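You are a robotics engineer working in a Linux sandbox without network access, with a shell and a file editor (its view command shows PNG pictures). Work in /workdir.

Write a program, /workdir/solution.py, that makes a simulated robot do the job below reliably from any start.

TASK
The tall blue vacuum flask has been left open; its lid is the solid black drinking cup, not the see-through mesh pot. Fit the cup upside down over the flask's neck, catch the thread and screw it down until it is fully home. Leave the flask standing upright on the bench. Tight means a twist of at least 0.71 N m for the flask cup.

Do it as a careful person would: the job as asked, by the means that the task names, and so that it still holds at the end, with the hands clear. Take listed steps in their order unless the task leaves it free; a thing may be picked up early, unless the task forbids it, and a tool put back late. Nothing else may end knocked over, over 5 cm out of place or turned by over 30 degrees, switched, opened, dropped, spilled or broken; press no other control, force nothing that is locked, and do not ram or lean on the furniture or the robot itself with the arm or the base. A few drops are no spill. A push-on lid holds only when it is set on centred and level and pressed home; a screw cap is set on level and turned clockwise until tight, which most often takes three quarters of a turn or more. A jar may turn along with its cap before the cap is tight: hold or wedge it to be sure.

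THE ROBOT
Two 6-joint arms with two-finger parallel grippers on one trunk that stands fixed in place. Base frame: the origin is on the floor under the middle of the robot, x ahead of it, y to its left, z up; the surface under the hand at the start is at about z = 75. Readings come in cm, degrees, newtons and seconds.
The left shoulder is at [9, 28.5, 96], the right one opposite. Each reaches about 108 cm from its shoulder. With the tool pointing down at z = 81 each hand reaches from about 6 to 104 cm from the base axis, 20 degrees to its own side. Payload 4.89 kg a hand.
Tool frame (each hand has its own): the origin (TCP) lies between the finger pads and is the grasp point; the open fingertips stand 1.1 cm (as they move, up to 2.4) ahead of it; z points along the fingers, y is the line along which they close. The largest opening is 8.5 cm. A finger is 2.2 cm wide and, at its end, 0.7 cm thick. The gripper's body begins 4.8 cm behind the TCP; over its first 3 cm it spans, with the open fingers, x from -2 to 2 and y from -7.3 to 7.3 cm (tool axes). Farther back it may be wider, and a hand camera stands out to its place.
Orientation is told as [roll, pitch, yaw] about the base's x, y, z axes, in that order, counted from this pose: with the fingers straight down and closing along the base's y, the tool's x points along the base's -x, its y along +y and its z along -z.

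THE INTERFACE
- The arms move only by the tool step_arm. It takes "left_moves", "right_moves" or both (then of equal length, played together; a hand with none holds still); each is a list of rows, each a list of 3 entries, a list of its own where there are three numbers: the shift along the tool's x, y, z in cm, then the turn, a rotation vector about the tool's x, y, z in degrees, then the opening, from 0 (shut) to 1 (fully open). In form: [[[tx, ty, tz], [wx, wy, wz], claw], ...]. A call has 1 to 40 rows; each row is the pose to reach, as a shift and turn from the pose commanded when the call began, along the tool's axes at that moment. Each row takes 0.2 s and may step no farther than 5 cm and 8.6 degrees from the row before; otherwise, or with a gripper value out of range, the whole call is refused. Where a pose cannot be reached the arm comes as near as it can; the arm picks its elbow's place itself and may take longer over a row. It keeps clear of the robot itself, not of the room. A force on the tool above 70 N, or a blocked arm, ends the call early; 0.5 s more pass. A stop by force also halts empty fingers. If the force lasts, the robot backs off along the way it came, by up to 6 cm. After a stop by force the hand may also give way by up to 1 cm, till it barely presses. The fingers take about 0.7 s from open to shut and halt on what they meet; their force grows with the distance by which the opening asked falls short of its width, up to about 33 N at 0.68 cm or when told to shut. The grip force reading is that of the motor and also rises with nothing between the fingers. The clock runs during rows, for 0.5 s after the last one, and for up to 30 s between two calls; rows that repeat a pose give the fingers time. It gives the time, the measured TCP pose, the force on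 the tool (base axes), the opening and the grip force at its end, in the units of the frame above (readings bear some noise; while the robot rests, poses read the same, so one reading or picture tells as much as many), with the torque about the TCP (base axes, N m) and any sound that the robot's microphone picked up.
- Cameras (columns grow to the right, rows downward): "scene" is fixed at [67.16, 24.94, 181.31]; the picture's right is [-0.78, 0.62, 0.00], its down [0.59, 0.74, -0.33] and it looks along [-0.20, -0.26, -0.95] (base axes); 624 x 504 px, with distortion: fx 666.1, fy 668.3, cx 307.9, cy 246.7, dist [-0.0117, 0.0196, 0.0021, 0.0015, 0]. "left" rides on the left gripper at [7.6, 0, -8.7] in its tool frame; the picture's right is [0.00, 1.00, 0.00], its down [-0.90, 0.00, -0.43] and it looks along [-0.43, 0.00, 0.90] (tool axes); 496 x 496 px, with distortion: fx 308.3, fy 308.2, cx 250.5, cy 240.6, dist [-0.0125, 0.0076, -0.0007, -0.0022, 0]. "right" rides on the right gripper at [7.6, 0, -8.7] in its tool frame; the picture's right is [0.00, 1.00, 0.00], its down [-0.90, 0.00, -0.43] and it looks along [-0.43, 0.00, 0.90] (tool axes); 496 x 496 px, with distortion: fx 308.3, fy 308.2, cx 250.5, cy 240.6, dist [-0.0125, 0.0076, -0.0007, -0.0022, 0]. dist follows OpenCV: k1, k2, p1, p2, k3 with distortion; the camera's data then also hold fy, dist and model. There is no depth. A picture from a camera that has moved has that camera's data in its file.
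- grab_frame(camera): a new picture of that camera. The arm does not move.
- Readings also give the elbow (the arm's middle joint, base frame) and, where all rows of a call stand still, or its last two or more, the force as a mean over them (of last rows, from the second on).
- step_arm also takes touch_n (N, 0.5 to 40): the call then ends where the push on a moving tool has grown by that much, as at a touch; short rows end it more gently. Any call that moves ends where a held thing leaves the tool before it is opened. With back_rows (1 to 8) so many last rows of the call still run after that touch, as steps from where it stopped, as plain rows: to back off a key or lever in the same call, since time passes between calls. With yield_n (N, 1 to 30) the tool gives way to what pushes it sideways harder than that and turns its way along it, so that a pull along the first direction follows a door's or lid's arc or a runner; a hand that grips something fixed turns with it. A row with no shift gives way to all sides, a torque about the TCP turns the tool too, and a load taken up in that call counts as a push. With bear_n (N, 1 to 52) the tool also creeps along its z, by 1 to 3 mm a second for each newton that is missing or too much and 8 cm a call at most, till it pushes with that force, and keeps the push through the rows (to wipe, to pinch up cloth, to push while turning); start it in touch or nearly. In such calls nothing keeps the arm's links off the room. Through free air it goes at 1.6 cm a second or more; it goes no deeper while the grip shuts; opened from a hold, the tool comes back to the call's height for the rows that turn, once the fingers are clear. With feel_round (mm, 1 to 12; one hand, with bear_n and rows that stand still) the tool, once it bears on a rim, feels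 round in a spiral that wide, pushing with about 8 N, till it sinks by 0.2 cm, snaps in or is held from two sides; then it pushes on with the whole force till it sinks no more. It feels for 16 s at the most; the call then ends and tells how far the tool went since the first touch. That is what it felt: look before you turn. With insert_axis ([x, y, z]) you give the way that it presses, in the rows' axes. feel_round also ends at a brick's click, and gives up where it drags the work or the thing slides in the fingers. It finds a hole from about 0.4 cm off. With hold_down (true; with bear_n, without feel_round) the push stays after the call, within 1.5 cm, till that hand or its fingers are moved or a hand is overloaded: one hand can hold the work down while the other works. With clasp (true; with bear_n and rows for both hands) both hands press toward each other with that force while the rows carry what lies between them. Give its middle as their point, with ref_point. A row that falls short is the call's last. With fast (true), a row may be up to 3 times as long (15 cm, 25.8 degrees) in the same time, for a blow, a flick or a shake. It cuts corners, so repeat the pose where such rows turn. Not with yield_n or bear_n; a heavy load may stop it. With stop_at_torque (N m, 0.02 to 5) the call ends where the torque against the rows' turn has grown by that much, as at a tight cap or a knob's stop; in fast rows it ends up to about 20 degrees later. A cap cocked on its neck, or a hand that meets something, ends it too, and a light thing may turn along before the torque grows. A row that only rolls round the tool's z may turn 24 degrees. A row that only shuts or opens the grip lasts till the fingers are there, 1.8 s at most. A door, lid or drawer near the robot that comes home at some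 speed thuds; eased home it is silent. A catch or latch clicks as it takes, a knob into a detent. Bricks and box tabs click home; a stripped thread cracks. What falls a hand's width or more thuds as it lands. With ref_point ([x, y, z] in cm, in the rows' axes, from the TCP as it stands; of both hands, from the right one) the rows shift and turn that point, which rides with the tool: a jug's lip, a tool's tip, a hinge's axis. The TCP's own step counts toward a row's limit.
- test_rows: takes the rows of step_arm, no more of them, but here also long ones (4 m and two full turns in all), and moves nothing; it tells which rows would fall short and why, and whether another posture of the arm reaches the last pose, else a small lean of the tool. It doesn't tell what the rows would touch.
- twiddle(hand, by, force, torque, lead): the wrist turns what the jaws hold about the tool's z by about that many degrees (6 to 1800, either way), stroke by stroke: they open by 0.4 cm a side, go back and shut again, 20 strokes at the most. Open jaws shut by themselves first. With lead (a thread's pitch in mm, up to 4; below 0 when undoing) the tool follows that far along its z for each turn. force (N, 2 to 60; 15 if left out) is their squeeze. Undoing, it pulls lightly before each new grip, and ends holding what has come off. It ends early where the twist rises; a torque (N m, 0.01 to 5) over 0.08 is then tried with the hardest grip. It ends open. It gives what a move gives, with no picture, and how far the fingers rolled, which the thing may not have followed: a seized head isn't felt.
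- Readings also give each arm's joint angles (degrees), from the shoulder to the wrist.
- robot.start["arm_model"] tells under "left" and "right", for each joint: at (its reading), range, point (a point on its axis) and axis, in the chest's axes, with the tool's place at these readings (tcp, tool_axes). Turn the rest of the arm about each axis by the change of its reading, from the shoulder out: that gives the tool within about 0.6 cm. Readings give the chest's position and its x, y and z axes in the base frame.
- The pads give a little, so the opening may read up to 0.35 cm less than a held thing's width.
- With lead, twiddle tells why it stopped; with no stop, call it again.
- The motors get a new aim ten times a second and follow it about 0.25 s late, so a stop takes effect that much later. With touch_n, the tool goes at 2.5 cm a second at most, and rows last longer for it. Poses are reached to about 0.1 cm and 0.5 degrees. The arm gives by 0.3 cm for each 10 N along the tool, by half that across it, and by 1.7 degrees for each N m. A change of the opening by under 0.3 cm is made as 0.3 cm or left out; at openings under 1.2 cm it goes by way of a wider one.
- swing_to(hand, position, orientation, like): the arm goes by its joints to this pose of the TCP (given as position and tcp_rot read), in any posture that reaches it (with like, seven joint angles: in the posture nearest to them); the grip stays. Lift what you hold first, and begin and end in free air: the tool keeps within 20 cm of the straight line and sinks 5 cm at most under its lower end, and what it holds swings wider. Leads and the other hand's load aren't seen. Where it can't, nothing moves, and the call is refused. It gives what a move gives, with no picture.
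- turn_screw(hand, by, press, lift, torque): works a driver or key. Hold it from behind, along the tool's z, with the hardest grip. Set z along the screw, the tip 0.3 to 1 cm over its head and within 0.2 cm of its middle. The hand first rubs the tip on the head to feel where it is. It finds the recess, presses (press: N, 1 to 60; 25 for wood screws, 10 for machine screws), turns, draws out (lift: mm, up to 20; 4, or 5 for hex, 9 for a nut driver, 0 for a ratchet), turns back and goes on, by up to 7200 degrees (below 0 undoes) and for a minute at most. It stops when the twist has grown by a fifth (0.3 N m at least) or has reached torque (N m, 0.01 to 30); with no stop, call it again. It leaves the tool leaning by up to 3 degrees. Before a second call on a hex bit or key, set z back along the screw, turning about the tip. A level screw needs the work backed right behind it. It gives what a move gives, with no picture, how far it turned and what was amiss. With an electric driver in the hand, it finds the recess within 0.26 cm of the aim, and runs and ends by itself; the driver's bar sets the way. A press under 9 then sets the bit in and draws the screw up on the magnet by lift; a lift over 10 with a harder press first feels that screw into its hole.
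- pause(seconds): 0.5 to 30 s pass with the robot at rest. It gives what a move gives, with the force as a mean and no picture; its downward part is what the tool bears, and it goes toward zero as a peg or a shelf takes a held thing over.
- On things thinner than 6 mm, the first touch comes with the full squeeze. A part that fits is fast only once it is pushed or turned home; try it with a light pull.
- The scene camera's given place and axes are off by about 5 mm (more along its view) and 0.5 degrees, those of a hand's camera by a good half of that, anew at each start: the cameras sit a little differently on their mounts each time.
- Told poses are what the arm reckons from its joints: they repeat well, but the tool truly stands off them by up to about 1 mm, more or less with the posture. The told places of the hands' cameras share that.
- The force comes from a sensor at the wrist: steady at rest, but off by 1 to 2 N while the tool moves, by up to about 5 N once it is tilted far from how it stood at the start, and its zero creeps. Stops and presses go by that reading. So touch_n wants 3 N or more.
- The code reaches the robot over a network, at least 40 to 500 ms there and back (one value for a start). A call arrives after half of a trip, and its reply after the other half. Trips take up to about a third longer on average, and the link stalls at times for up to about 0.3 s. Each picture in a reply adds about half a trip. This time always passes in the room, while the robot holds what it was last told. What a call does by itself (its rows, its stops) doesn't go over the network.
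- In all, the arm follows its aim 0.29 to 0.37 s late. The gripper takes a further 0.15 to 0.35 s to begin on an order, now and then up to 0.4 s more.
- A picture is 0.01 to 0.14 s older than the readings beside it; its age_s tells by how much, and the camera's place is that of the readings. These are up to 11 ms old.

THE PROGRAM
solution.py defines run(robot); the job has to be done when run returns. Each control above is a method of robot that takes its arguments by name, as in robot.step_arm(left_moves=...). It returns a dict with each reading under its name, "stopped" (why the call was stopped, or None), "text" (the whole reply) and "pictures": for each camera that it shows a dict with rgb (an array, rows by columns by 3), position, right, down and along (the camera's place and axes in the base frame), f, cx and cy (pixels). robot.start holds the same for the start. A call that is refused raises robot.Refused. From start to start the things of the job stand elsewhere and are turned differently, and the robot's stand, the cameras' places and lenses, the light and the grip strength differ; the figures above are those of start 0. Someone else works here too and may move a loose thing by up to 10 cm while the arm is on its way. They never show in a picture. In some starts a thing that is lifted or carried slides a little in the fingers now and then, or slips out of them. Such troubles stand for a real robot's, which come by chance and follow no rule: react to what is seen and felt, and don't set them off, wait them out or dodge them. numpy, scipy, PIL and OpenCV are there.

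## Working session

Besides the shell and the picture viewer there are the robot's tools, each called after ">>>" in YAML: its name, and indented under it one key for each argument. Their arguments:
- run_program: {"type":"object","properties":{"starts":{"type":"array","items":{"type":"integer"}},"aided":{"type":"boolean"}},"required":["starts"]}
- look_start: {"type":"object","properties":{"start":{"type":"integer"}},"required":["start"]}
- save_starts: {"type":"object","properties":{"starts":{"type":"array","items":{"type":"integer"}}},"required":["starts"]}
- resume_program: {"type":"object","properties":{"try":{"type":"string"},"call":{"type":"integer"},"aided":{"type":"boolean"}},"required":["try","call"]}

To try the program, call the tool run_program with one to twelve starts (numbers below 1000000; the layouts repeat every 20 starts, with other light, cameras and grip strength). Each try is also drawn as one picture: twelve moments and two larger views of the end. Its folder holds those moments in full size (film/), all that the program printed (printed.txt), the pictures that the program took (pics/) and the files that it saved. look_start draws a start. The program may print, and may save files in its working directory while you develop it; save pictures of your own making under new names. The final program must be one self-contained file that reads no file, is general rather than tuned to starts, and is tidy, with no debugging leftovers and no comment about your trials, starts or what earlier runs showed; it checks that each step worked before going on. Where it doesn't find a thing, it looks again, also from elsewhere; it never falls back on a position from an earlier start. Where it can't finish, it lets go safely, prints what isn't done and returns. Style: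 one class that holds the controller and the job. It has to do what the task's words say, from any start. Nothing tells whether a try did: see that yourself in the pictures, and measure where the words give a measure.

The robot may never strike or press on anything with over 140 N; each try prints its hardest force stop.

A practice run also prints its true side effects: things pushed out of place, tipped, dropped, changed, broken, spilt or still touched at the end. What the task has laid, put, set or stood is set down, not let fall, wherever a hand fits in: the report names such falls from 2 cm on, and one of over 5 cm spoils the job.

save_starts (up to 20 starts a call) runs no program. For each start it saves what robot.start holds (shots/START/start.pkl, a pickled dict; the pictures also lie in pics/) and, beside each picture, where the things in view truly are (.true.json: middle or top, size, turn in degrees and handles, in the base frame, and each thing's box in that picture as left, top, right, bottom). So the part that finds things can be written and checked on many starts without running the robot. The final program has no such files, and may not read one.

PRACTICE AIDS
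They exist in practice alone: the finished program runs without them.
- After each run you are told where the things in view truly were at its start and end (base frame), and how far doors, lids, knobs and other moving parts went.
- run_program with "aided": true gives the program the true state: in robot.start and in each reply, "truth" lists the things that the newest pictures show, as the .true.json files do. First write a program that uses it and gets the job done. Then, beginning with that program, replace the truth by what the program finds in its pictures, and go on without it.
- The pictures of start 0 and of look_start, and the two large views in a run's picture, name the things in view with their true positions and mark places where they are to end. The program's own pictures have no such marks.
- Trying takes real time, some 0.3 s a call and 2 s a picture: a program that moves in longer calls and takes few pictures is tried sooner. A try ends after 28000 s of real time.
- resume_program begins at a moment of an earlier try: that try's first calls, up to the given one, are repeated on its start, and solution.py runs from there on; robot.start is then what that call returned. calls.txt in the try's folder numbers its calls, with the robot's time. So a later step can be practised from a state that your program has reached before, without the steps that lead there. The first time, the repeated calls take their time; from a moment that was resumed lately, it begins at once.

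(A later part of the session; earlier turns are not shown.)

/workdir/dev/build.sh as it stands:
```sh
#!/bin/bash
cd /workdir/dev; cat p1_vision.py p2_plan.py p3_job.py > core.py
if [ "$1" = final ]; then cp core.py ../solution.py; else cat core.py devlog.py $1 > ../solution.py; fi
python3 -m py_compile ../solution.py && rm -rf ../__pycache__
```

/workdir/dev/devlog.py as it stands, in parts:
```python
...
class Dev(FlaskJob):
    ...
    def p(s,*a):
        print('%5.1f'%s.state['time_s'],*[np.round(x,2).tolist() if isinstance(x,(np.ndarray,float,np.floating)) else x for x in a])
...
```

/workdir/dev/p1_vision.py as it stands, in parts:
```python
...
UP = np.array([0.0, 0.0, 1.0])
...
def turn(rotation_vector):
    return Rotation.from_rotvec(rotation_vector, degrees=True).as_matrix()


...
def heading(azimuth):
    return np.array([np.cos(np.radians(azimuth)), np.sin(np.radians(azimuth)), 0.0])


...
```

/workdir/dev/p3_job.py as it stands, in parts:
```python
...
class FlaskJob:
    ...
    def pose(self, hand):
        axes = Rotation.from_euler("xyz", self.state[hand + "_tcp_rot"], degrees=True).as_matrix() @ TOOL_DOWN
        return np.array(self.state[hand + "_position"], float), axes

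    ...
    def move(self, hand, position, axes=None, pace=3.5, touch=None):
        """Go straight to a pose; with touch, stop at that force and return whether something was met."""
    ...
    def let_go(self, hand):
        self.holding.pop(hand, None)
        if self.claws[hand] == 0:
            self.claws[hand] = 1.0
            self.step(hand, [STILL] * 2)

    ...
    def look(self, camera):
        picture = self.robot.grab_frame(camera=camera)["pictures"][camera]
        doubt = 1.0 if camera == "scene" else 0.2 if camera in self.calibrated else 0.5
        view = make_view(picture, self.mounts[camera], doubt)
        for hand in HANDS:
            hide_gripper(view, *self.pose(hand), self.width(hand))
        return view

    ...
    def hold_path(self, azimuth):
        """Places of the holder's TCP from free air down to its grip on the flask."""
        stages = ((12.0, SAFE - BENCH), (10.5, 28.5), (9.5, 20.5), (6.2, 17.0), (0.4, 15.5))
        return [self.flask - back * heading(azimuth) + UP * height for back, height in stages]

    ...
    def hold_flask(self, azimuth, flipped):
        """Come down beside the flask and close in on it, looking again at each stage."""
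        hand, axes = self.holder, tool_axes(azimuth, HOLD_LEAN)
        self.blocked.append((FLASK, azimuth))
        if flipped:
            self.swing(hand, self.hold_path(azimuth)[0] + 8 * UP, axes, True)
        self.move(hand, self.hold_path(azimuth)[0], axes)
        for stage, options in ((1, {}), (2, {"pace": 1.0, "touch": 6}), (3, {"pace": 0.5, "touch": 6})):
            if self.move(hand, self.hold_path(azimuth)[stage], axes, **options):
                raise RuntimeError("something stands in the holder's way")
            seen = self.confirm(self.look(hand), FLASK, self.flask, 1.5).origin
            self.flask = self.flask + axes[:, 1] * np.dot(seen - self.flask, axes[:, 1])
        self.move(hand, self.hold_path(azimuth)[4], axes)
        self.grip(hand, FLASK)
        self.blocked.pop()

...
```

```bash
cd /workdir; cat dev/devlog.py dev/slip.py dev/rep.py dev/v.py; ls runs | tail -5; dev/build.sh
```

```text
# ======== development logging only
import pickle as _pk, traceback as _tb
class Dev(FlaskJob):
    def __init__(s, robot):
        super().__init__(robot); s.T={}; s.L=[]; s.tag=''; s.n=0; s.qs=[]; s.watch(robot.start)
    def p(s,*a):
        print('%5.1f'%s.state['time_s'],*[np.round(x,2).tolist() if isinstance(x,(np.ndarray,float,np.floating)) else x for x in a])
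    def watch(s,rep):
        for t in rep.get('truth',[]):
            if 'size' not in t: continue
            o=s.T.get(t['name']); s.T[t['name']]=t
            if o and np.linalg.norm(np.subtract(o['centre'],t['centre']))>.3 and not (t['name']=='flask cup' and any(v is CUP for v in s.holding.values())):
                s.p('MOVED',s.tag,t['name'],o['centre'],t['centre'],t['tilt'])
    def step(s,hand,rows,**o):
        p0=s.pose(hand)[0]
        try: return super().step(hand,rows,**o)
        finally:
            if s.tag=='seat_cup' and o: s.qs.append('%s>%.2f%s'%(list(o)[-1][:4],s.mouth_height(),np.round((s.pose(hand)[0]-p0)[:2],2)))
            s.watch(s.state); st=s.state['stopped']
            if st and 'as much as was asked' not in st and 'amount asked' not in st: s.p('STOP',s.tag,st[:110])
            if 'heard' in s.state['text']: s.p('SOUND',s.state['text'].split('heard')[1].split('\n')[0])
    def look(s,c):
        r=s.robot; keep={}
        class P:
            def grab_frame(_,**k):
                keep['r']=r.grab_frame(**k); return keep['r']
        s.robot=P()
        try: v=super().look(c)
        finally: s.robot=r
        s.watch(keep['r'])
        s.L.append(dict(tag=s.tag,cam=c,pic=keep['r']['pictures'][c],truth=keep['r'].get('truth'),pose={h:s.pose(h) for h in HANDS},width={h:s.width(h) for h in HANDS},mount=s.mounts[c].copy(),flask=s.flask,cup=s.cup and (s.cup.origin,s.cup.axes),n=s.n))
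        return v
    def err(s,name,p):
        t=s.T.get(name); return (np.array(p)-t['centre'])[:2] if t else np.array(p)[:2]
    def confirm(s,view,thing,origin,leeway,axes=np.eye(3)):
        f=fit_finely([view],thing,origin,axes)
        s.qs.append('%.2f/%.2f'%(f.quality,np.linalg.norm(f.origin-origin)))
        return super().confirm(view,thing,origin,leeway,axes)
    def cupinfo(s,c):
        t=s.T.get('flask cup')
        return [middle_of(c),c.axes[:,2],'q',float(c.quality)]+(['true',t['centre'],t['yaw'],t['tilt']] if t else [])
    def sight_mouth(s,view):
        m=super().sight_mouth(view); p,a=s.pose(s.turner); t=s.T.get('flask cup')
        s.qs.append('mouth%s'%np.round(m,2)+(' true%s tilt %s'%(np.round((t['centre']-UP*3.3-p)@a,2),t['tilt']) if t else '')); return m
    def spin(s,angles,**o):
        r=super().spin(angles,**o); s.qs.append('%.0f:%.2f'%(r,s.twist())); return r
def _wrap(name,info):
    def f(s,*a,**k):
        old=(s.tag,getattr(s,'qs',[])); s.tag=name; s.qs=[]; r=None; s.n+=1
        try:
            r=getattr(FlaskJob,name)(s,*a,**k); return r
        finally:
            try: s.p(name,*[x for x in a if isinstance(x,(str,np.ndarray))],*info(s,r),*s.qs)
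            except Exception as e: s.p(name,'?',*s.qs)
            s.tag,s.qs=old
    setattr(Dev,name,f)
_Q=[];_fm=fit_mount
def fit_mount(*a):
    r=_fm(*a); _Q.append(float(r.quality)); return r
_F=lambda s,r:[s.err('vacuum flask',s.flask)]
for _n,_i in dict(inspect_cup=lambda s,r:s.cupinfo(r),inspect_flask=lambda s,r:_F(s,r)+[r,*_Q[-2:]],plan_hold=lambda s,r:[r[0],r[1]],hold_flask=lambda s,r:_F(s,r)+[s.width(s.holder)],
    plan_grasp=lambda s,r:[r.hand,r.azimuth,r.lean,float(r.cost),r.ready,r.tips],plan_rest=lambda s,r:[r[0],r[1][:,2]],pick_cup=lambda s,r:[s.width('left'),s.width('right')],take_cup=lambda s,r:[],set_down=lambda s,r:[s.T.get('flask cup',{}).get('centre')],
    aim_cup=_F,seat_cup=lambda s,r:[s.mouth_height()],screw_cup=lambda s,r:[r,s.mouth_height()]).items(): _wrap(_n,_i)
def run(robot):
    j=Dev(robot)
    try: j.run()
    finally:
        j.p('end'); _pk.dump(j.L,open('log.pkl','wb'))


# ======== dev: emulated slip of the cup
_take=Dev.take_cup; _down=Dev.set_down
def _rng(s):
    if not hasattr(s,'rng'): s.rng=np.random.default_rng(int(abs(s.robot.start['right_position'][0]*100+s.robot.start['pictures']['scene']['position'][0]*1000))+SEED)
    return s.rng
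def _drop(s,h):
    s.let_go(h); s.state=s.robot.pause(seconds=2); s.look('scene'); t=s.T.get('flask cup'); s.p('DROP',t and (t['centre'],t['tilt']))
    raise RuntimeError('emulated slip')
def _slip(s):
    _take(s)
    if getattr(s,'slipped',0): return
    s.slipped=1; rng=_rng(s)
    h=s.turner; p,a=s.pose(h); u=rng.uniform(0,.4)
    s.move(h,at_height(p+(s.flask-p)*u,108),turn(heading(rng.uniform(0,360))*rng.uniform(25,50))@a)
    _drop(s,h)
Dev.take_cup=_slip
SEED=1
import sys,glob,re
for r in sorted(glob.glob(f'/workdir/runs/{sys.argv[1]}*')):
    print('==',r.split('/')[-1])
    for l in open(r+'/printed.txt'):
        if not re.search('inspect_flask|plan_hold|hold_flask|capped False',l): print(l.rstrip()[:200])
from core import *; import pickle,sys
def load(r): return pickle.load(open(f'/workdir/runs/{r}/log.pkl','rb'))
def ev(e,hide_all=True):
    v=make_view(e['pic'],e['mount'],1. if e['cam']=='scene' else .2)
    for h in HANDS: hide_gripper(v,*e['pose'][h],e['width'][h])
    return v
def tr(e,n):
    for t in e['truth'] or []:
        if t['name']==n: return t
def pic(v,f=None,thing=None,sc=1):
    im=v.rgb[:,:,::-1].clip(0,255).astype(np.uint8).copy(); im[v.clear<.5,2]=120
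    im=cv2.resize(im,None,fx=sc,fy=sc,interpolation=cv2.INTER_CUBIC)
    if f:
        l,n=outline(v,thing,f.origin,f.axes)
        if len(l):
            for p in project(v,f.origin+l@f.axes.T): cv2.circle(im,tuple(((p+.5)*sc-.5).round().astype(int)),1,(0,255,255),-1)
        for e in f.edges:
            if e.view is v:
                for p in e.pixels: cv2.circle(im,tuple(((p+.5)*sc-.5).round().astype(int)),1,(0,0,255),-1)
    return im
def maps(v): return (np.dstack([v.maps['blue'],v.maps['bench'],v.maps['black']])*255).astype(np.uint8)
def sheet(ims,cols,out='/workdir/dev/t.png',h=440):
    ims=[cv2.resize(i,(int(i.shape[1]*h/i.shape[0]),h),interpolation=cv2.INTER_AREA) for i in ims]
    rows=[np.hstack(ims[i:i+cols]) for i in range(0,len(ims),cols)]; w=max(r.shape[1] for r in rows)
    cv2.imwrite(out,np.vstack([np.pad(r,((0,0),(0,w-r.shape[1]),(0,0))) for r in rows]))
018_start54
018_start56
019_start44
019_start54
020_start54
```

>>> run_program:
  starts: [67,74,60,65]
  aided: true

```text
start 67: the program ran to its end; ended at 215 s after 99 calls; force stops 0; side effects: none; picture: runs/021_start67/film.png
truly, at the start (base frame, cm): vacuum flask middle [77.4, 18.7, 87.6], turned 175.0 degrees; packing carton right flap middle [67.3, -16.4, 86.3], turned to 5.0 degrees (shut -90.0, open 60.0); packing carton back flap middle [57.5, -30.6, 86.8], turned to 4.0 degrees (shut -90.0, open 60.0); flask cup middle [60.0, -7.0, 78.3], turned 90.0 degrees; pen pot middle [48.0, 9.0, 79.9], turned 90.0 degrees
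truly, at the end (base frame, cm): vacuum flask middle [77.4, 18.6, 87.6], turned 163.0 degrees; packing carton back flap middle [57.5, -30.6, 86.8], turned to 4.0 degrees (shut -90.0, open 60.0); rubber stamp middle [46.0, 37.0, 78.9], turned -100.0 degrees; packing carton left flap middle [68.7, -43.8, 86.3], turned to 7.0 degrees (shut -90.0, open 60.0); job card middle [50.0, 51.0, 75.0], turned -94.0 degrees
truly, parts that move: packing carton right flap turns from -90 (shut) to 60 (open) degrees: 5 at the start, 5 to 5 on the way, 5 at the end; packing carton back flap turns from -90 (shut) to 60 (open) degrees: 4 at the start, 4 to 4 on the way, 4 at the end; packing carton left flap turns from -90 (shut) to 60 (open) degrees: 7 at the start, 7 to 7 on the way, 7 at the end; packing carton front flap turns from -90 (shut) to 60 (open) degrees: 6 at the start, 6 to 6 on the way, 6 at the end
 18.2 inspect_flask left [0.05, 0.13] False 0.82 0.44
 36.8 inspect_flask right [0.03, -0.01] False 0.87 0.5
 60.6 inspect_cup [58.96, -7.8, 75.0] [59.99, -6.99, 78.3] [0.0, 0.0, 1.0] q 0.9 true [60.0, -7.0, 78.3] 90.0 0
 60.6 plan_grasp left 50 0.0 0.0 True False
 60.6 plan_hold 65.0 True
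 60.6 plan_grasp left 50 0.0 0.0 True False
 83.5 pick_cup 7.36 8.51 0.82/0.06 0.74/0.09 0.95/0.02
 87.3 take_cup mouth[0.09 0.   3.86] true[0.1  0.02 3.92] tilt 0
113.4 hold_flask [-0.03, -0.03] 7.33 0.95/0.26 0.84/0.15 0.80/0.11
120.8 aim_cup [0.02, -0.0] mouth[0.01 0.   3.89] true[0.05 0.03 3.92] tilt 0
127.5 seat_cup 20.36 touc>20.36[-0.04  0.03] bear>20.36[-0.02  0.01]
176.8 screw_cup 1.04 19.78 200:0.07 137:-0.42 2:0.37 4:0.65 4:0.71 3:0.51 3:0.64 2:0.93 3:0.94 3:1.03
214.6 inspect_flask left [0.03, 0.08] True 0.46 0.7
Done: the cup is screwed home on the flask with 1.04 N m.
214.6 end

start 74: the program ran to its end; ended at 239 s after 92 calls; force stops 0; side effects: none; picture: runs/021_start74/film.png
truly, at the start (base frame, cm): vacuum flask middle [62.3, -0.6, 87.6], turned -164.0 degrees; pen pot middle [48.0, 4.0, 79.9], turned 90.0 degrees; packing carton back flap middle [57.5, -35.6, 86.8], turned to 4.0 degrees (shut -90.0, open 60.0); ink pad middle [50.0, 20.0, 75.8], turned -90.0 degrees; rubber stamp middle [46.0, 32.0, 78.9], turned -100.0 degrees; packing carton right flap middle [67.3, -21.4, 86.3], turned to 5.0 degrees (shut -90.0, open 60.0); marker pen middle [68.0, 24.0, 75.9], turned 110.0 degrees; white tub lid middle [80.0, 0.0, 82.9], turned 90.0 degrees
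truly, at the end (base frame, cm): vacuum flask middle [62.2, -0.4, 87.6], turned -170.0 degrees; packing carton back flap middle [57.5, -35.6, 86.8], turned to 4.0 degrees (shut -90.0, open 60.0); rubber stamp middle [46.0, 32.0, 78.9], turned -100.0 degrees; packing carton left flap middle [68.7, -48.8, 86.3], turned to 7.0 degrees (shut -90.0, open 60.0); packing carton right flap middle [67.3, -21.4, 86.3], turned to 5.0 degrees (shut -90.0, open 60.0); job card middle [50.0, 46.0, 75.0], turned -94.0 degrees
truly, parts that move: packing carton back flap turns from -90 (shut) to 60 (open) degrees: 4 at the start, 4 to 4 on the way, 4 at the end; packing carton right flap turns from -90 (shut) to 60 (open) degrees: 5 at the start, 5 to 5 on the way, 5 at the end; packing carton front flap turns from -90 (shut) to 60 (open) degrees: 6 at the start, 6 to 6 on the way, 6 at the end; packing carton left flap turns from -90 (shut) to 60 (open) degrees: 7 at the start, 7 to 7 on the way, 7 at the end
 23.7 inspect_flask right [0.03, -0.04] False 0.94 0.44
 43.8 inspect_flask left [0.03, -0.01] False 0.96 0.44
 73.9 inspect_cup [59.98, -12.13, 75.0] [59.99, -12.01, 78.3] [0.0, 0.0, 1.0] q 0.8 true [60.0, -12.0, 78.3] 90.0 0
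 73.9 plan_grasp right 50 0.0 0.06 True False
 73.9 plan_hold -115.0 False
100.0 hold_flask [0.06, -0.02] 7.25 0.80/0.22 0.93/0.18 0.94/0.18
100.0 plan_grasp right 50 0.0 0.06 True False
122.4 pick_cup 7.25 7.35 0.64/0.15 0.60/0.17 0.75/0.01
127.0 take_cup mouth[ 0.03 -0.    3.76] true[0.02 0.06 3.81] tilt 0
135.3 aim_cup [0.01, -0.01] mouth[0.14 0.   3.57] true[0.   0.02 3.76] tilt 0
142.6 seat_cup 20.54 touc>20.55[ 0.08 -0.06] bear>20.54[0.   0.05]
196.3 screw_cup 1.13 19.83 200:0.07 137:-0.39 3:0.32 4:0.53 4:0.75 3:0.85 3:0.77 2:1.11
239.1 inspect_flask right [0.1, -0.01] True 0.45 0.82
Done: the cup is screwed home on the flask with 1.13 N m.
239.1 end

start 60: the program ran to its end; ended at 221 s after 93 calls; force stops 0; side effects: none; picture: runs/021_start60/film.png
truly, at the start (base frame, cm): vacuum flask middle [65.0, 14.8, 87.6], turned 16.0 degrees; packing carton back flap middle [57.5, -30.6, 86.8], turned to 4.0 degrees (shut -90.0, open 60.0); packing carton right flap middle [67.3, -16.4, 86.3], turned to 5.0 degrees (shut -90.0, open 60.0); flask cup middle [60.0, -7.0, 78.3], turned 90.0 degrees; packing carton front flap middle [78.7, -29.4, 86.7], turned to 6.0 degrees (shut -90.0, open 60.0); packing carton left flap middle [68.7, -43.8, 86.3], turned to 7.0 degrees (shut -90.0, open 60.0); rubber stamp middle [46.0, 37.0, 78.9], turned -100.0 degrees; pen pot middle [48.0, 9.0, 79.9], turned 90.0 degrees; ink pad middle [50.0, 25.0, 75.8], turned -90.0 degrees
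truly, at the end (base frame, cm): vacuum flask middle [65.1, 14.8, 87.6], turned 10.0 degrees; packing carton back flap middle [57.5, -30.6, 86.8], turned to 4.0 degrees (shut -90.0, open 60.0); flask cup middle [65.1, 14.8, 98.2], turned -121.0 degrees; rubber stamp middle [46.0, 37.0, 78.9], turned -100.0 degrees; packing carton left flap middle [68.7, -43.8, 86.3], turned to 7.0 degrees (shut -90.0, open 60.0); job card middle [50.0, 51.0, 75.0], turned -94.0 degrees
truly, parts that move: packing carton back flap turns from -90 (shut) to 60 (open) degrees: 4 at the start, 4 to 4 on the way, 4 at the end; packing carton right flap turns from -90 (shut) to 60 (open) degrees: 5 at the start, 5 to 5 on the way, 5 at the end; packing carton front flap turns from -90 (shut) to 60 (open) degrees: 6 at the start, 6 to 6 on the way, 6 at the end; packing carton left flap turns from -90 (shut) to 60 (open) degrees: 7 at the start, 7 to 7 on the way, 7 at the end
 20.4 inspect_flask right [0.04, 0.04] False 0.9 0.47
 37.4 inspect_flask left [0.03, 0.07] False 0.94 0.39
 65.6 inspect_cup [61.01, -7.15, 75.0] [60.0, -6.98, 78.3] [0.0, 0.0, 1.0] q 0.87 true [60.0, -7.0, 78.3] 90.0 0
 65.6 plan_grasp right 50 0.0 0.01 True False
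 65.6 plan_hold -100.0 False
 89.6 hold_flask [-0.0, 0.06] 7.34 0.89/0.13 0.98/0.18 1.00/0.13
 89.6 plan_grasp right 50 0.0 0.01 True False
110.0 pick_cup 7.34 7.34 0.81/0.02 0.60/0.15 0.79/0.17
114.1 take_cup mouth[0.04 0.   3.77] true[ 0.06 -0.02  3.78] tilt 0
121.9 aim_cup [0.04, -0.07] mouth[ 0.1  -0.    3.58] true[ 0.1  -0.    3.82] tilt 0
128.8 seat_cup 20.48 touc>20.49[-0.01  0.02] bear>20.48[-0.01  0.  ]
180.9 screw_cup 0.95 19.72 200:0.07 138:-0.43 2:0.43 4:0.63 4:0.53 4:0.77 3:0.84 3:0.94 3:0.71
220.6 inspect_flask right [-0.0, -0.0] True 0.44 0.75
Done: the cup is screwed home on the flask with 0.95 N m.
220.6 end

start 65: the program ran to its end; ended at 210 s after 92 calls; force stops 0; side effects: none; picture: runs/021_start65/film.png
truly, at the start (base frame, cm): vacuum flask middle [57.3, 12.0, 87.6], turned 130.0 degrees; packing carton right flap middle [62.3, -16.4, 86.3], turned to 5.0 degrees (shut -90.0, open 60.0); packing carton back flap middle [52.5, -30.6, 86.8], turned to 4.0 degrees (shut -90.0, open 60.0); packing carton front flap middle [73.7, -29.4, 86.7], turned to 6.0 degrees (shut -90.0, open 60.0); packing carton left flap middle [63.7, -43.8, 86.3], turned to 7.0 degrees (shut -90.0, open 60.0); packing carton middle [63.0, -30.0, 78.1], turned 93.0 degrees; flask cup middle [55.0, -7.0, 78.3], turned 90.0 degrees; white tub lid middle [75.0, 5.0, 82.9], turned 90.0 degrees
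truly, at the end (base frame, cm): vacuum flask middle [57.3, 11.9, 87.6], turned 127.0 degrees; packing carton back flap middle [52.5, -30.6, 86.8], turned to 4.0 degrees (shut -90.0, open 60.0); flask cup middle [57.3, 11.9, 98.2], turned -116.0 degrees; packing carton left flap middle [63.7, -43.8, 86.3], turned to 7.0 degrees (shut -90.0, open 60.0); rubber stamp middle [41.0, 37.0, 78.9], turned -100.0 degrees; packing carton right flap middle [62.3, -16.4, 86.3], turned to 5.0 degrees (shut -90.0, open 60.0); ink pad middle [45.0, 25.0, 75.8], turned -90.0 degrees
truly, parts that move: packing carton right flap turns from -90 (shut) to 60 (open) degrees: 5 at the start, 5 to 5 on the way, 5 at the end; packing carton back flap turns from -90 (shut) to 60 (open) degrees: 4 at the start, 4 to 4 on the way, 4 at the end; packing carton front flap turns from -90 (shut) to 60 (open) degrees: 6 at the start, 6 to 6 on the way, 6 at the end; packing carton left flap turns from -90 (shut) to 60 (open) degrees: 7 at the start, 7 to 7 on the way, 7 at the end
 19.6 inspect_flask right [0.05, -0.07] False 0.9 0.46
 36.5 inspect_flask left [0.01, -0.02] False 0.9 0.43
 62.5 inspect_cup [53.81, -6.9, 75.0] [55.01, -7.1, 78.3] [0.0, 0.0, 1.0] q 0.83 true [55.0, -7.0, 78.3] 90.0 0
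 62.5 plan_grasp right 50 0.0 0.01 True False
 62.5 plan_hold -100.0 False
 85.8 hold_flask [0.01, -0.02] 7.2 0.95/0.07 0.97/0.03 1.00/0.02
 85.8 plan_grasp right 50 0.0 0.01 True False
105.8 pick_cup 7.2 7.36 0.76/0.07 0.62/0.06 0.86/0.17
109.7 take_cup mouth[ 0.06 -0.    3.91] true[0.06 0.03 3.86] tilt 0
117.2 aim_cup [-0.01, -0.02] mouth[0.01 0.   3.67] true[-0.07  0.01  3.81] tilt 0
124.0 seat_cup 20.48 touc>20.49[0.06 0.07] bear>20.48[0.   0.01]
171.2 screw_cup 1.05 19.86 200:0.09 137:-0.43 2:0.46 4:0.60 4:0.73 3:0.78 3:0.73 2:1.05
209.6 inspect_flask right [-0.0, -0.07] True 0.44 0.77
Done: the cup is screwed home on the flask with 1.05 N m.
209.6 end
```

```bash
cd /workdir/dev; python3 - <<'E'
s=open('p3_job.py').read()
old=s[s.index("        self.move(hand, self.hold_path(azimuth)[0], axes)\n        for stage"):s.index("            if self.move(hand, self.hold_path(azimuth)[stage]")]
new='''        for stage, options in enumerate(({}, {}, {"pace": 1.0, "touch": 6}, {"pace": 0.5, "touch": 6})):
'''
s=s.replace(old,new)
open('p3_job.py','w').write(s)
E
cat > odd.py <<'E'


# ======== dev: emulated troubles, chosen by MODE
def _rng(s):
    if not hasattr(s,'rng'): s.rng=np.random.default_rng(int(abs(s.robot.start['right_position'][0]*100+s.robot.start['pictures']['scene']['position'][0]*1000))+SEED)
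    return s.rng
def _once(s,k):
    if k not in MODE or getattr(s,'_'+k,0): return False
    setattr(s,'_'+k,1); return True
_hold=Dev.hold_flask; _pick=Dev.pick_cup; _aim=Dev.aim_cup; _insp=Dev.inspect_flask
def _h(s,*a):
    if _once(s,'flask'):
        r=_rng(s); d=heading(r.uniform(0,360))*r.uniform(2,10); s.flask=s.flask+d; s.p('BELIEF flask',d)
    return _hold(s,*a)
def _p(s,*a):
    if _once(s,'cup'):
        r=_rng(s); d=heading(r.uniform(0,360))*r.uniform(2,10); s.cup.origin=s.cup.origin+d; s.p('BELIEF cup',d)
    return _pick(s,*a)
def _a(s):
    _aim(s)
    if _once(s,'neck'):
        s.let_go(s.turner); s.state=s.robot.pause(seconds=2); s.look(s.turner); t=s.T.get('flask cup'); s.p('DROP',t and (t['centre'],t['tilt']))
        raise RuntimeError('emulated slip')
    if _once(s,'cock'):
        h=s.turner; p,a=s.pose(h); m=p+a@s.mouth; ang=_rng(s).uniform(6,14); b=a@turn([0,ang,0]); s.p('COCK',ang)
        s.move(h,m-b@s.mouth+UP*.3,b)
def _i(s,h):
    if _once(s,'early'):
        r=_rng(s); d=heading(r.uniform(0,360))*r.uniform(3,10); s.flask=s.flask+d; s.p('BELIEF early',d)
    return _insp(s,h)
Dev.hold_flask=_h; Dev.pick_cup=_p; Dev.aim_cup=_a; Dev.inspect_flask=_i
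SEED=1
MODE=('early','flask','cup','neck')
E
./build.sh odd.py; sed -n '/def hold_flask/,/blocked.pop/p' p3_job.py
```

```text
    def hold_flask(self, azimuth, flipped):
        """Come down beside the flask and close in on it, looking again at each stage."""
        hand, axes = self.holder, tool_axes(azimuth, HOLD_LEAN)
        self.blocked.append((FLASK, azimuth))
        if flipped:
            self.swing(hand, self.hold_path(azimuth)[0] + 8 * UP, axes, True)
        for stage, options in enumerate(({}, {}, {"pace": 1.0, "touch": 6}, {"pace": 0.5, "touch": 6})):
            if self.move(hand, self.hold_path(azimuth)[stage], axes, **options):
                raise RuntimeError("something stands in the holder's way")
            seen = self.confirm(self.look(hand), FLASK, self.flask, 1.5).origin
            self.flask = self.flask + axes[:, 1] * np.dot(seen - self.flask, axes[:, 1])
        self.move(hand, self.hold_path(azimuth)[4], axes)
        self.grip(hand, FLASK)
        self.blocked.pop()
```

>>> run_program:
  starts: [61,62,63,66]
  aided: true

```text
start 61: the program crashed; ended at 712 s after 306 calls; force stops 0; side effects: none; picture: runs/022_start61/film.png
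truly, at the start (base frame, cm): vacuum flask middle [65.1, 18.0, 87.6], turned -90.0 degrees; packing carton back flap middle [57.5, -25.6, 86.8], turned to 4.0 degrees (shut -90.0, open 60.0); packing carton right flap middle [67.3, -11.4, 86.3], turned to 5.0 degrees (shut -90.0, open 60.0); pen pot middle [48.0, 14.0, 79.9], turned 90.0 degrees; ink pad middle [50.0, 30.0, 75.8], turned -90.0 degrees; rubber stamp middle [46.0, 42.0, 78.9], turned -100.0 degrees; packing carton front flap middle [78.7, -24.4, 86.7], turned to 6.0 degrees (shut -90.0, open 60.0); packing carton left flap middle [68.7, -38.8, 86.3], turned to 7.0 degrees (shut -90.0, open 60.0); flask cup middle [60.0, -2.0, 78.3], turned 90.0 degrees
truly, at the end (base frame, cm): vacuum flask middle [65.0, 18.0, 87.6], turned -90.0 degrees; packing carton back flap middle [57.5, -25.6, 86.8], turned to 4.0 degrees (shut -90.0, open 60.0); flask cup middle [65.0, 18.0, 98.6], turned 16.0 degrees; rubber stamp middle [46.0, 42.0, 78.9], turned -100.0 degrees; packing carton left flap middle [68.7, -38.8, 86.3], turned to 7.0 degrees (shut -90.0, open 60.0)
truly, parts that move: packing carton back flap turns from -90 (shut) to 60 (open) degrees: 4 at the start, 4 to 4 on the way, 4 at the end; packing carton right flap turns from -90 (shut) to 60 (open) degrees: 5 at the start, 5 to 5 on the way, 5 at the end; packing carton front flap turns from -90 (shut) to 60 (open) degrees: 6 at the start, 6 to 6 on the way, 6 at the end; packing carton left flap turns from -90 (shut) to 60 (open) degrees: 7 at the start, 7 to 7 on the way, 7 at the end
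23, 14.83, 75.0] [47.99, 14.9, 78.7] [-0.19, 0.98, 0.0] q 0.25 true [60.0, -2.0, 78.3] 90.0 0
448.1 inspect_cup [54.0, 29.0, 75.0] [53.1, 29.89, 78.7] [1.0, -0.04, 0.0] q 0.38 true [60.0, -2.0, 78.3] 90.0 0
470.8 inspect_cup [28.36, 20.68, 75.0] [28.13, 21.59, 78.7] [0.05, 1.0, 0.0] q 0.14 true [60.0, -2.0, 78.3] 90.0 0
470.8 plan_grasp right 270 0.0 0.04 True False
470.8 plan_hold -85.0 False
496.9 hold_flask [-0.11, -0.04] 7.29 0.51/0.15 0.95/0.28 0.98/0.17 0.97/0.19
496.9 plan_grasp right 270 0.0 0.04 True False
518.5 pick_cup 7.29 7.19 0.92/0.03 0.88/0.01 0.86/0.02
522.6 take_cup mouth[0.07 0.   3.62] true[0.05 0.05 3.83] tilt 0
535.7 aim_cup [-0.02, 0.02] mouth[ 0.09 -0.    4.21] true[ 0.11 -0.01  4.47] tilt 0
537.4 MOVED seat_cup flask cup [65.0, 17.9, 104.8] [65.0, 17.9, 98.6] 0
540.2 DROP ([65.0, 17.9, 98.6], 0)
540.2 seat_cup 26.78
Setback: emulated slip.
586.7 inspect_flask right [0.07, 0.0] True 0.5 0.78
604.9 inspect_flask left [0.01, -0.05] True 0.46 0.83
604.9 plan_hold -85.0 False
611.0 hold_flask [0.01, -0.05] 8.51 0.00/0.00
Setback: the flask isn't where it was.
640.0 inspect_flask right [0.06, -0.01] True 0.5 0.76
657.5 inspect_flask left [0.0, -0.03] True 0.46 0.8
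657.5 plan_hold -115.0 False
664.4 hold_flask [0.0, -0.03] 8.51 0.00/0.00
Setback: the flask isn't where it was.
693.8 inspect_flask right [0.06, -0.01] True 0.5 0.77
711.7 inspect_flask left [0.0, -0.04] True 0.46 0.81
711.7 plan_hold -60.0 True
711.7 hold_flask [0.0, -0.04] 8.51
711.7 end
Traceback (most recent call last):
  File "solution.py", line 1082, in run
    try: j.run()
         ~~~~~^^
  File "solution.py", line 1000, in run
    twist = self.attempt()
  File "solution.py", line 961, in attempt
    self.hold_flask(*self.plan_hold())
    ~~~~~~~~~~~~~~~^^^^^^^^^^^^^^^^^^^
  File "solution.py", line 1098, in _h
    return _hold(s,*a)
  File "solution.py", line 1067, in f
    r=getattr(FlaskJob,name)(s,*a,**k); return r
  File "solution.py", line 730, in hold_flask
    self.swing(hand, self.hold_path(azimuth)[0] + 8 * UP, axes, True)
    ~~~~~~~~~~^^^^^^^^^^^^^^^^^^^^^^^^^^^^^^^^^^^^^^^^^^^^^^^^^^^^^^^
  File "solution.py", line 582, in swing
    like=target.joints.tolist())
         ^^^^^^^^^^^^^
AttributeError: 'NoneType' object has no attribute 'joints'

start 62: the program ran to its end; ended at 751 s after 341 calls; force stops 0; side effects: none; picture: runs/022_start62/film.png
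truly, at the start (base frame, cm): vacuum flask middle [57.4, 12.9, 87.6], turned 53.0 degrees; packing carton right flap middle [62.3, -16.4, 86.3], turned to 5.0 degrees (shut -90.0, open 60.0); packing carton back flap middle [52.5, -30.6, 86.8], turned to 4.0 degrees (shut -90.0, open 60.0); flask cup middle [55.0, -7.0, 78.3], turned 90.0 degrees
truly, at the end (base frame, cm): vacuum flask middle [57.3, 12.8, 87.6], turned 49.0 degrees; packing carton back flap middle [52.5, -30.6, 86.8], turned to 4.0 degrees (shut -90.0, open 60.0); flask cup middle [57.3, 12.8, 98.2], turned -31.0 degrees; packing carton left flap middle [63.7, -43.8, 86.3], turned to 7.0 degrees (shut -90.0, open 60.0); rubber stamp middle [41.0, 37.0, 78.9], turned -100.0 degrees; packing carton right flap middle [62.3, -16.4, 86.3], turned to 5.0 degrees (shut -90.0, open 60.0); ink pad middle [45.0, 25.0, 75.8], turned -90.0 degrees; job card middle [45.0, 51.0, 75.0], turned -94.0 degrees
truly, parts that move: packing carton right flap turns from -90 (shut) to 60 (open) degrees: 5 at the start, 5 to 5 on the way, 5 at the end; packing carton back flap turns from -90 (shut) to 60 (open) degrees: 4 at the start, 4 to 4 on the way, 4 at the end; packing carton front flap turns from -90 (shut) to 60 (open) degrees: 6 at the start, 6 to 6 on the way, 6 at the end; packing carton left flap turns from -90 (shut) to 60 (open) degrees: 7 at the start, 7 to 7 on the way, 7 at the end
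.41
169.9 inspect_cup [55.23, -7.07, 75.0] [55.02, -6.99, 78.3] [0.0, 0.0, 1.0] q 0.84 true [55.0, -7.0, 78.3] 90.0 0
169.9 plan_grasp right 50 0.0 0.01 True False
169.9 plan_hold -115.0 False
196.0 hold_flask [0.08, 0.02] 7.32 0.43/0.39 0.78/0.28 0.88/0.40 0.95/0.33
196.0 plan_grasp right 50 0.0 0.01 True False
196.0 BELIEF cup [2.36, 2.33, 0.0]
200.0 pick_cup 7.32 8.51 0.90/3.25
200.0 take_cup
Setback: the cup isn't where it was.
239.9 inspect_flask right [0.06, -0.01] False 0.83 0.42
257.0 inspect_flask left [0.12, -0.01] False 0.85 0.37
284.6 inspect_cup [55.26, -7.07, 75.0] [55.01, -6.98, 78.3] [0.0, 0.0, 1.0] q 0.81 true [55.0, -7.0, 78.3] 90.0 0
284.6 plan_grasp right 320 0.0 0.02 True False
284.6 plan_hold -115.0 False
309.3 hold_flask [0.04, 0.03] 7.32 0.45/0.13 0.93/0.05 0.97/0.01 0.99/0.04
309.3 plan_grasp right 320 0.0 0.02 True False
329.9 pick_cup 7.32 7.2 0.76/0.17 0.64/0.07 0.84/0.05
333.9 take_cup mouth[ 0.02 -0.    3.73] true[0.04 0.01 3.75] tilt 0
345.4 aim_cup [-0.02, 0.06] mouth[ 0.09 -0.    3.6 ] true[0.08 0.04 3.75] tilt 0
347.0 MOVED seat_cup flask cup [57.3, 12.9, 105.0] [57.4, 12.9, 98.6] 0
349.8 DROP ([57.4, 12.9, 98.6], 0)
349.8 seat_cup 26.81
Setback: emulated slip.
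395.1 inspect_flask right [0.03, 0.02] True 0.4 0.77
412.8 inspect_flask left [0.09, 0.02] True 0.37 0.78
412.8 plan_hold -115.0 False
419.1 hold_flask [0.09, 0.02] 8.47 0.00/0.00
Setback: the flask isn't where it was.
447.5 inspect_flask right [0.03, 0.01] True 0.41 0.79
464.6 inspect_flask left [0.08, 0.02] True 0.36 0.8
464.6 plan_hold -100.0 False
471.2 hold_flask [0.08, 0.02] 8.47 0.17/0.83
Setback: the flask isn't where it was.
499.1 inspect_flask right [0.03, 0.01] True 0.39 0.8
516.7 inspect_flask left [0.09, 0.02] True 0.38 0.78
516.7 plan_hold -130.0 False
523.9 hold_flask [0.09, 0.02] 8.47 0.10/0.65
Setback: the flask isn't where it was.
552.7 inspect_flask right [0.02, 0.01] True 0.41 0.78
570.0 inspect_flask left [0.09, 0.03] True 0.38 0.78
570.0 plan_hold -60.0 True
578.7 hold_flask [0.09, 0.03] 8.47 0.12/0.65
Setback: the flask isn't where it was.
608.5 inspect_flask right [0.02, 0.02] True 0.39 0.75
626.0 inspect_flask left [0.09, 0.02] True 0.39 0.76
626.0 plan_hold -45.0 True
652.2 hold_flask [0.12, 0.04] 7.28 0.21/0.82 0.43/0.86 0.67/0.35 0.69/0.37
708.9 screw_cup 1.12 19.9 200:0.10 138:-0.43 2:0.48 4:0.61 4:0.60 4:0.88 3:1.12
751.4 inspect_flask right [0.06, 0.04] True 0.42 0.78
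Done: the cup is screwed home on the flask with 1.12 N m.
751.4 end

start 63: the program ran to its end; ended at 577 s after 247 calls; force stops 0; side effects: none; picture: runs/022_start63/film.png
truly, at the start (base frame, cm): vacuum flask middle [63.2, 14.4, 87.6], turned 161.0 degrees; packing carton back flap middle [52.5, -25.6, 86.8], turned to 4.0 degrees (shut -90.0, open 60.0); packing carton right flap middle [62.3, -11.4, 86.3], turned to 5.0 degrees (shut -90.0, open 60.0)
truly, at the end (base frame, cm): vacuum flask middle [63.1, 14.4, 87.6], turned 148.0 degrees; packing carton back flap middle [52.5, -25.6, 86.8], turned to 4.0 degrees (shut -90.0, open 60.0); packing carton left flap middle [63.7, -38.8, 86.3], turned to 7.0 degrees (shut -90.0, open 60.0); flask cup middle [63.1, 14.4, 98.2], turned -41.0 degrees; rubber stamp middle [41.0, 42.0, 78.9], turned -100.0 degrees; ink pad middle [45.0, 30.0, 75.8], turned -90.0 degrees
truly, parts that move: packing carton back flap turns from -90 (shut) to 60 (open) degrees: 4 at the start, 4 to 4 on the way, 4 at the end; packing carton right flap turns from -90 (shut) to 60 (open) degrees: 5 at the start, 5 to 5 on the way, 5 at the end; packing carton front flap turns from -90 (shut) to 60 (open) degrees: 6 at the start, 6 to 6 on the way, 6 at the end; packing carton left flap turns from -90 (shut) to 60 (open) degrees: 7 at the start, 7 to 7 on the way, 7 at the end
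  4.2 BELIEF early [6.07, -4.71, 0.0]
 22.1 inspect_flask right [5.81, -4.58] None 0.17 0.09
Setback: the flask isn't standing where it was.
 49.2 inspect_flask right [0.05, 0.09] False 0.92 0.47
 67.4 inspect_flask left [-0.03, 0.03] False 0.92 0.44
 96.1 inspect_cup [54.45, -2.56, 75.0] [55.04, -1.9, 78.3] [0.0, 0.0, 1.0] q 0.88 true [55.0, -2.0, 78.3] 90.0 0
 96.1 plan_grasp right 50 0.0 0.01 True False
 96.1 plan_hold -100.0 False
 96.1 BELIEF flask [2.01, 0.42, 0.0]
104.4 hold_flask [1.98, 0.45] 8.53 0.28/3.61
Setback: the flask isn't where it was.
134.0 inspect_flask right [0.06, 0.08] False 0.89 0.46
151.6 inspect_flask left [-0.02, 0.03] False 0.92 0.44
180.1 inspect_cup [54.45, -2.56, 75.0] [55.03, -1.89, 78.3] [0.0, 0.0, 1.0] q 0.89 true [55.0, -2.0, 78.3] 90.0 0
180.1 plan_grasp right 50 0.0 0.01 True False
180.1 plan_hold -80.0 False
206.3 hold_flask [-0.05, 0.02] 7.31 0.50/0.12 0.98/0.22 0.98/0.15 0.97/0.09
206.3 plan_grasp right 50 0.0 0.01 True False
206.3 BELIEF cup [5.81, 0.0, 0.0]
210.6 pick_cup 7.31 8.53 0.00/0.00
210.6 take_cup
Setback: the cup isn't where it was.
252.0 inspect_flask right [0.05, 0.08] False 0.93 0.45
269.6 inspect_flask left [-0.05, 0.04] False 0.93 0.45
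298.5 inspect_cup [54.45, -2.56, 75.0] [55.04, -1.89, 78.3] [0.0, 0.0, 1.0] q 0.9 true [55.0, -2.0, 78.3] 90.0 0
298.5 plan_grasp right 320 0.0 0.03 True False
298.5 plan_hold -80.0 False
323.9 hold_flask [-0.04, 0.04] 7.31 0.55/0.17 0.96/0.20 0.98/0.19 0.95/0.12
323.9 plan_grasp right 320 0.0 0.03 True False
345.2 pick_cup 7.31 7.19 0.82/0.06 0.74/0.03 0.95/0.05
349.5 take_cup mouth[0.06 0.   3.8 ] true[-0.04 -0.02  3.76] tilt 0
361.4 aim_cup [-0.0, -0.0] mouth[-0.    0.    3.55] true[-0.09  0.02  4.01] tilt 0
363.1 MOVED seat_cup flask cup [63.1, 14.3, 104.7] [63.2, 14.4, 98.6] 0
365.9 DROP ([63.2, 14.4, 98.6], 0)
365.9 seat_cup 26.85
Setback: emulated slip.
430.6 inspect_flask right [0.03, 0.06] True 0.46 0.72
448.8 inspect_flask left [-0.07, 0.02] True 0.46 0.78
448.8 plan_hold -80.0 False
473.0 hold_flask [-0.02, 0.02] 7.31 0.20/0.73 0.46/0.72 0.68/0.34 0.74/0.30
534.8 screw_cup 1.06 19.88 200:0.10 139:-0.44 2:0.45 4:0.46 4:0.47 4:0.41 3:0.80 3:0.95 3:1.09
577.2 inspect_flask right [0.07, 0.1] True 0.45 0.73
Done: the cup is screwed home on the flask with 1.06 N m.
577.2 end

start 66: the program ran to its end; ended at 2517 s after 990 calls; force stops 0; side effects: none; picture: runs/022_start66/film.png
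truly, at the start (base frame, cm): vacuum flask middle [54.4, 15.5, 87.6], turned 174.0 degrees; packing carton right flap middle [57.3, -16.4, 86.3], turned to 5.0 degrees (shut -90.0, open 60.0); packing carton back flap middle [47.5, -30.6, 86.8], turned to 4.0 degrees (shut -90.0, open 60.0); marker pen middle [58.0, 29.0, 75.9], turned 110.0 degrees; white tub lid middle [70.0, 5.0, 82.9], turned 90.0 degrees; ink pad middle [40.0, 25.0, 75.8], turned -90.0 degrees; rubber stamp middle [36.0, 37.0, 78.9], turned -100.0 degrees; pen pot middle [38.0, 9.0, 79.9], turned 90.0 degrees; flask cup middle [50.0, -7.0, 78.3], turned 90.0 degrees; packing carton front flap middle [68.7, -29.4, 86.7], turned to 6.0 degrees (shut -90.0, open 60.0)
truly, at the end (base frame, cm): vacuum flask middle [54.4, 15.5, 87.6], turned 173.0 degrees; packing carton back flap middle [47.5, -30.6, 86.8], turned to 4.0 degrees (shut -90.0, open 60.0); packing carton left flap middle [58.7, -43.8, 86.3], turned to 7.0 degrees (shut -90.0, open 60.0); rubber stamp middle [36.0, 37.0, 78.9], turned -100.0 degrees; packing carton right flap middle [57.3, -16.4, 86.3], turned to 5.0 degrees (shut -90.0, open 60.0); packing carton front flap middle [68.7, -29.4, 86.7], turned to 6.0 degrees (shut -90.0, open 60.0); job card middle [40.0, 51.0, 75.0], turned -94.0 degrees
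truly, parts that move: packing carton right flap turns from -90 (shut) to 60 (open) degrees: 5 at the start, 5 to 5 on the way, 5 at the end; packing carton back flap turns from -90 (shut) to 60 (open) degrees: 4 at the start, 4 to 4 on the way, 4 at the end; packing carton front flap turns from -90 (shut) to 60 (open) degrees: 6 at the start, 6 to 6 on the way, 6 at the end; packing carton left flap turns from -90 (shut) to 60 (open) degrees: 7 at the start, 7 to 7 on the way, 7 at the end
.0] [43.09, 23.6, 78.7] [0.05, 1.0, 0.0] q 0.33 true [62.0, -8.8, 78.3] 32.0 180
Setback: the cup can't be seen.
1660.4 inspect_flask right [0.06, -0.07] False 0.67 0.43
1678.8 inspect_flask left [0.1, 0.0] False 0.82 0.44
1705.8 inspect_cup [38.48, 9.33, 75.0] [37.95, 8.95, 78.3] [0.0, 0.0, 1.0] q 0.39 true [62.0, -8.8, 78.3] 32.0 180
1732.0 inspect_cup [62.05, -9.44, 75.0] [62.08, -8.78, 78.3] [0.0, 0.0, -1.0] q 0.43 true [62.0, -8.8, 78.3] 32.0 180
1755.2 inspect_cup [44.0, 23.0, 75.0] [43.21, 23.38, 78.7] [-0.02, -1.0, 0.0] q 0.34 true [62.0, -8.8, 78.3] 32.0 180
1779.3 inspect_cup [44.0, 29.0, 75.0] [43.34, 27.06, 78.7] [-0.12, 0.99, 0.0] q 0.33 true [62.0, -8.8, 78.3] 32.0 180
Setback: the cup can't be seen.
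1884.7 inspect_flask right [0.03, -0.09] False 0.68 0.42
1902.5 inspect_flask left [0.1, -0.01] False 0.83 0.42
1930.3 inspect_cup [38.57, 9.37, 75.0] [37.96, 8.92, 78.3] [0.0, 0.0, 1.0] q 0.39 true [62.0, -8.8, 78.3] 32.0 180
1956.8 inspect_cup [62.39, -9.63, 75.0] [62.08, -8.78, 78.3] [0.0, 0.0, -1.0] q 0.42 true [62.0, -8.8, 78.3] 32.0 180
1980.9 inspect_cup [43.37, 23.3, 75.0] [43.2, 23.55, 78.7] [-0.02, 1.0, 0.0] q 0.33 true [62.0, -8.8, 78.3] 32.0 180
2005.2 inspect_cup [43.0, 29.0, 75.0] [43.2, 27.04, 78.7] [-0.01, 1.0, 0.0] q 0.36 true [62.0, -8.8, 78.3] 32.0 180
Setback: the cup can't be seen.
2113.8 inspect_flask right [0.02, -0.1] False 0.68 0.36
2132.0 inspect_flask left [0.09, 0.0] False 0.85 0.44
2158.8 inspect_cup [38.56, 9.38, 75.0] [37.96, 9.0, 78.3] [0.0, 0.0, 1.0] q 0.4 true [62.0, -8.8, 78.3] 32.0 180
2184.4 inspect_cup [62.39, -9.6, 75.0] [62.08, -8.78, 78.3] [0.0, 0.0, -1.0] q 0.39 true [62.0, -8.8, 78.3] 32.0 180
2207.7 inspect_cup [43.45, 23.3, 75.0] [43.17, 23.52, 78.7] [-0.01, 1.0, 0.0] q 0.36 true [62.0, -8.8, 78.3] 32.0 180
2232.0 inspect_cup [44.0, 29.0, 75.0] [43.29, 26.95, 78.3] [0.0, 0.0, 1.0] q 0.34 true [62.0, -8.8, 78.3] 32.0 180
Setback: the cup can't be seen.
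2338.5 inspect_flask right [0.05, -0.08] False 0.69 0.46
2356.9 inspect_flask left [0.09, -0.02] False 0.86 0.44
2383.0 inspect_cup [38.56, 9.39, 75.0] [38.02, 9.03, 78.3] [0.0, 0.0, 1.0] q 0.38 true [62.0, -8.8, 78.3] 32.0 180
2408.9 inspect_cup [62.38, -9.64, 75.0] [62.06, -8.76, 78.3] [0.0, 0.0, -1.0] q 0.4 true [62.0, -8.8, 78.3] 32.0 180
2433.2 inspect_cup [43.19, 25.45, 75.0] [43.22, 26.26, 78.7] [-0.06, -1.0, 0.0] q 0.38 true [62.0, -8.8, 78.3] 32.0 180
Setback: the cup can't be seen.
Not done: the cup is not screwed tight on the flask.
2517.1 end
```

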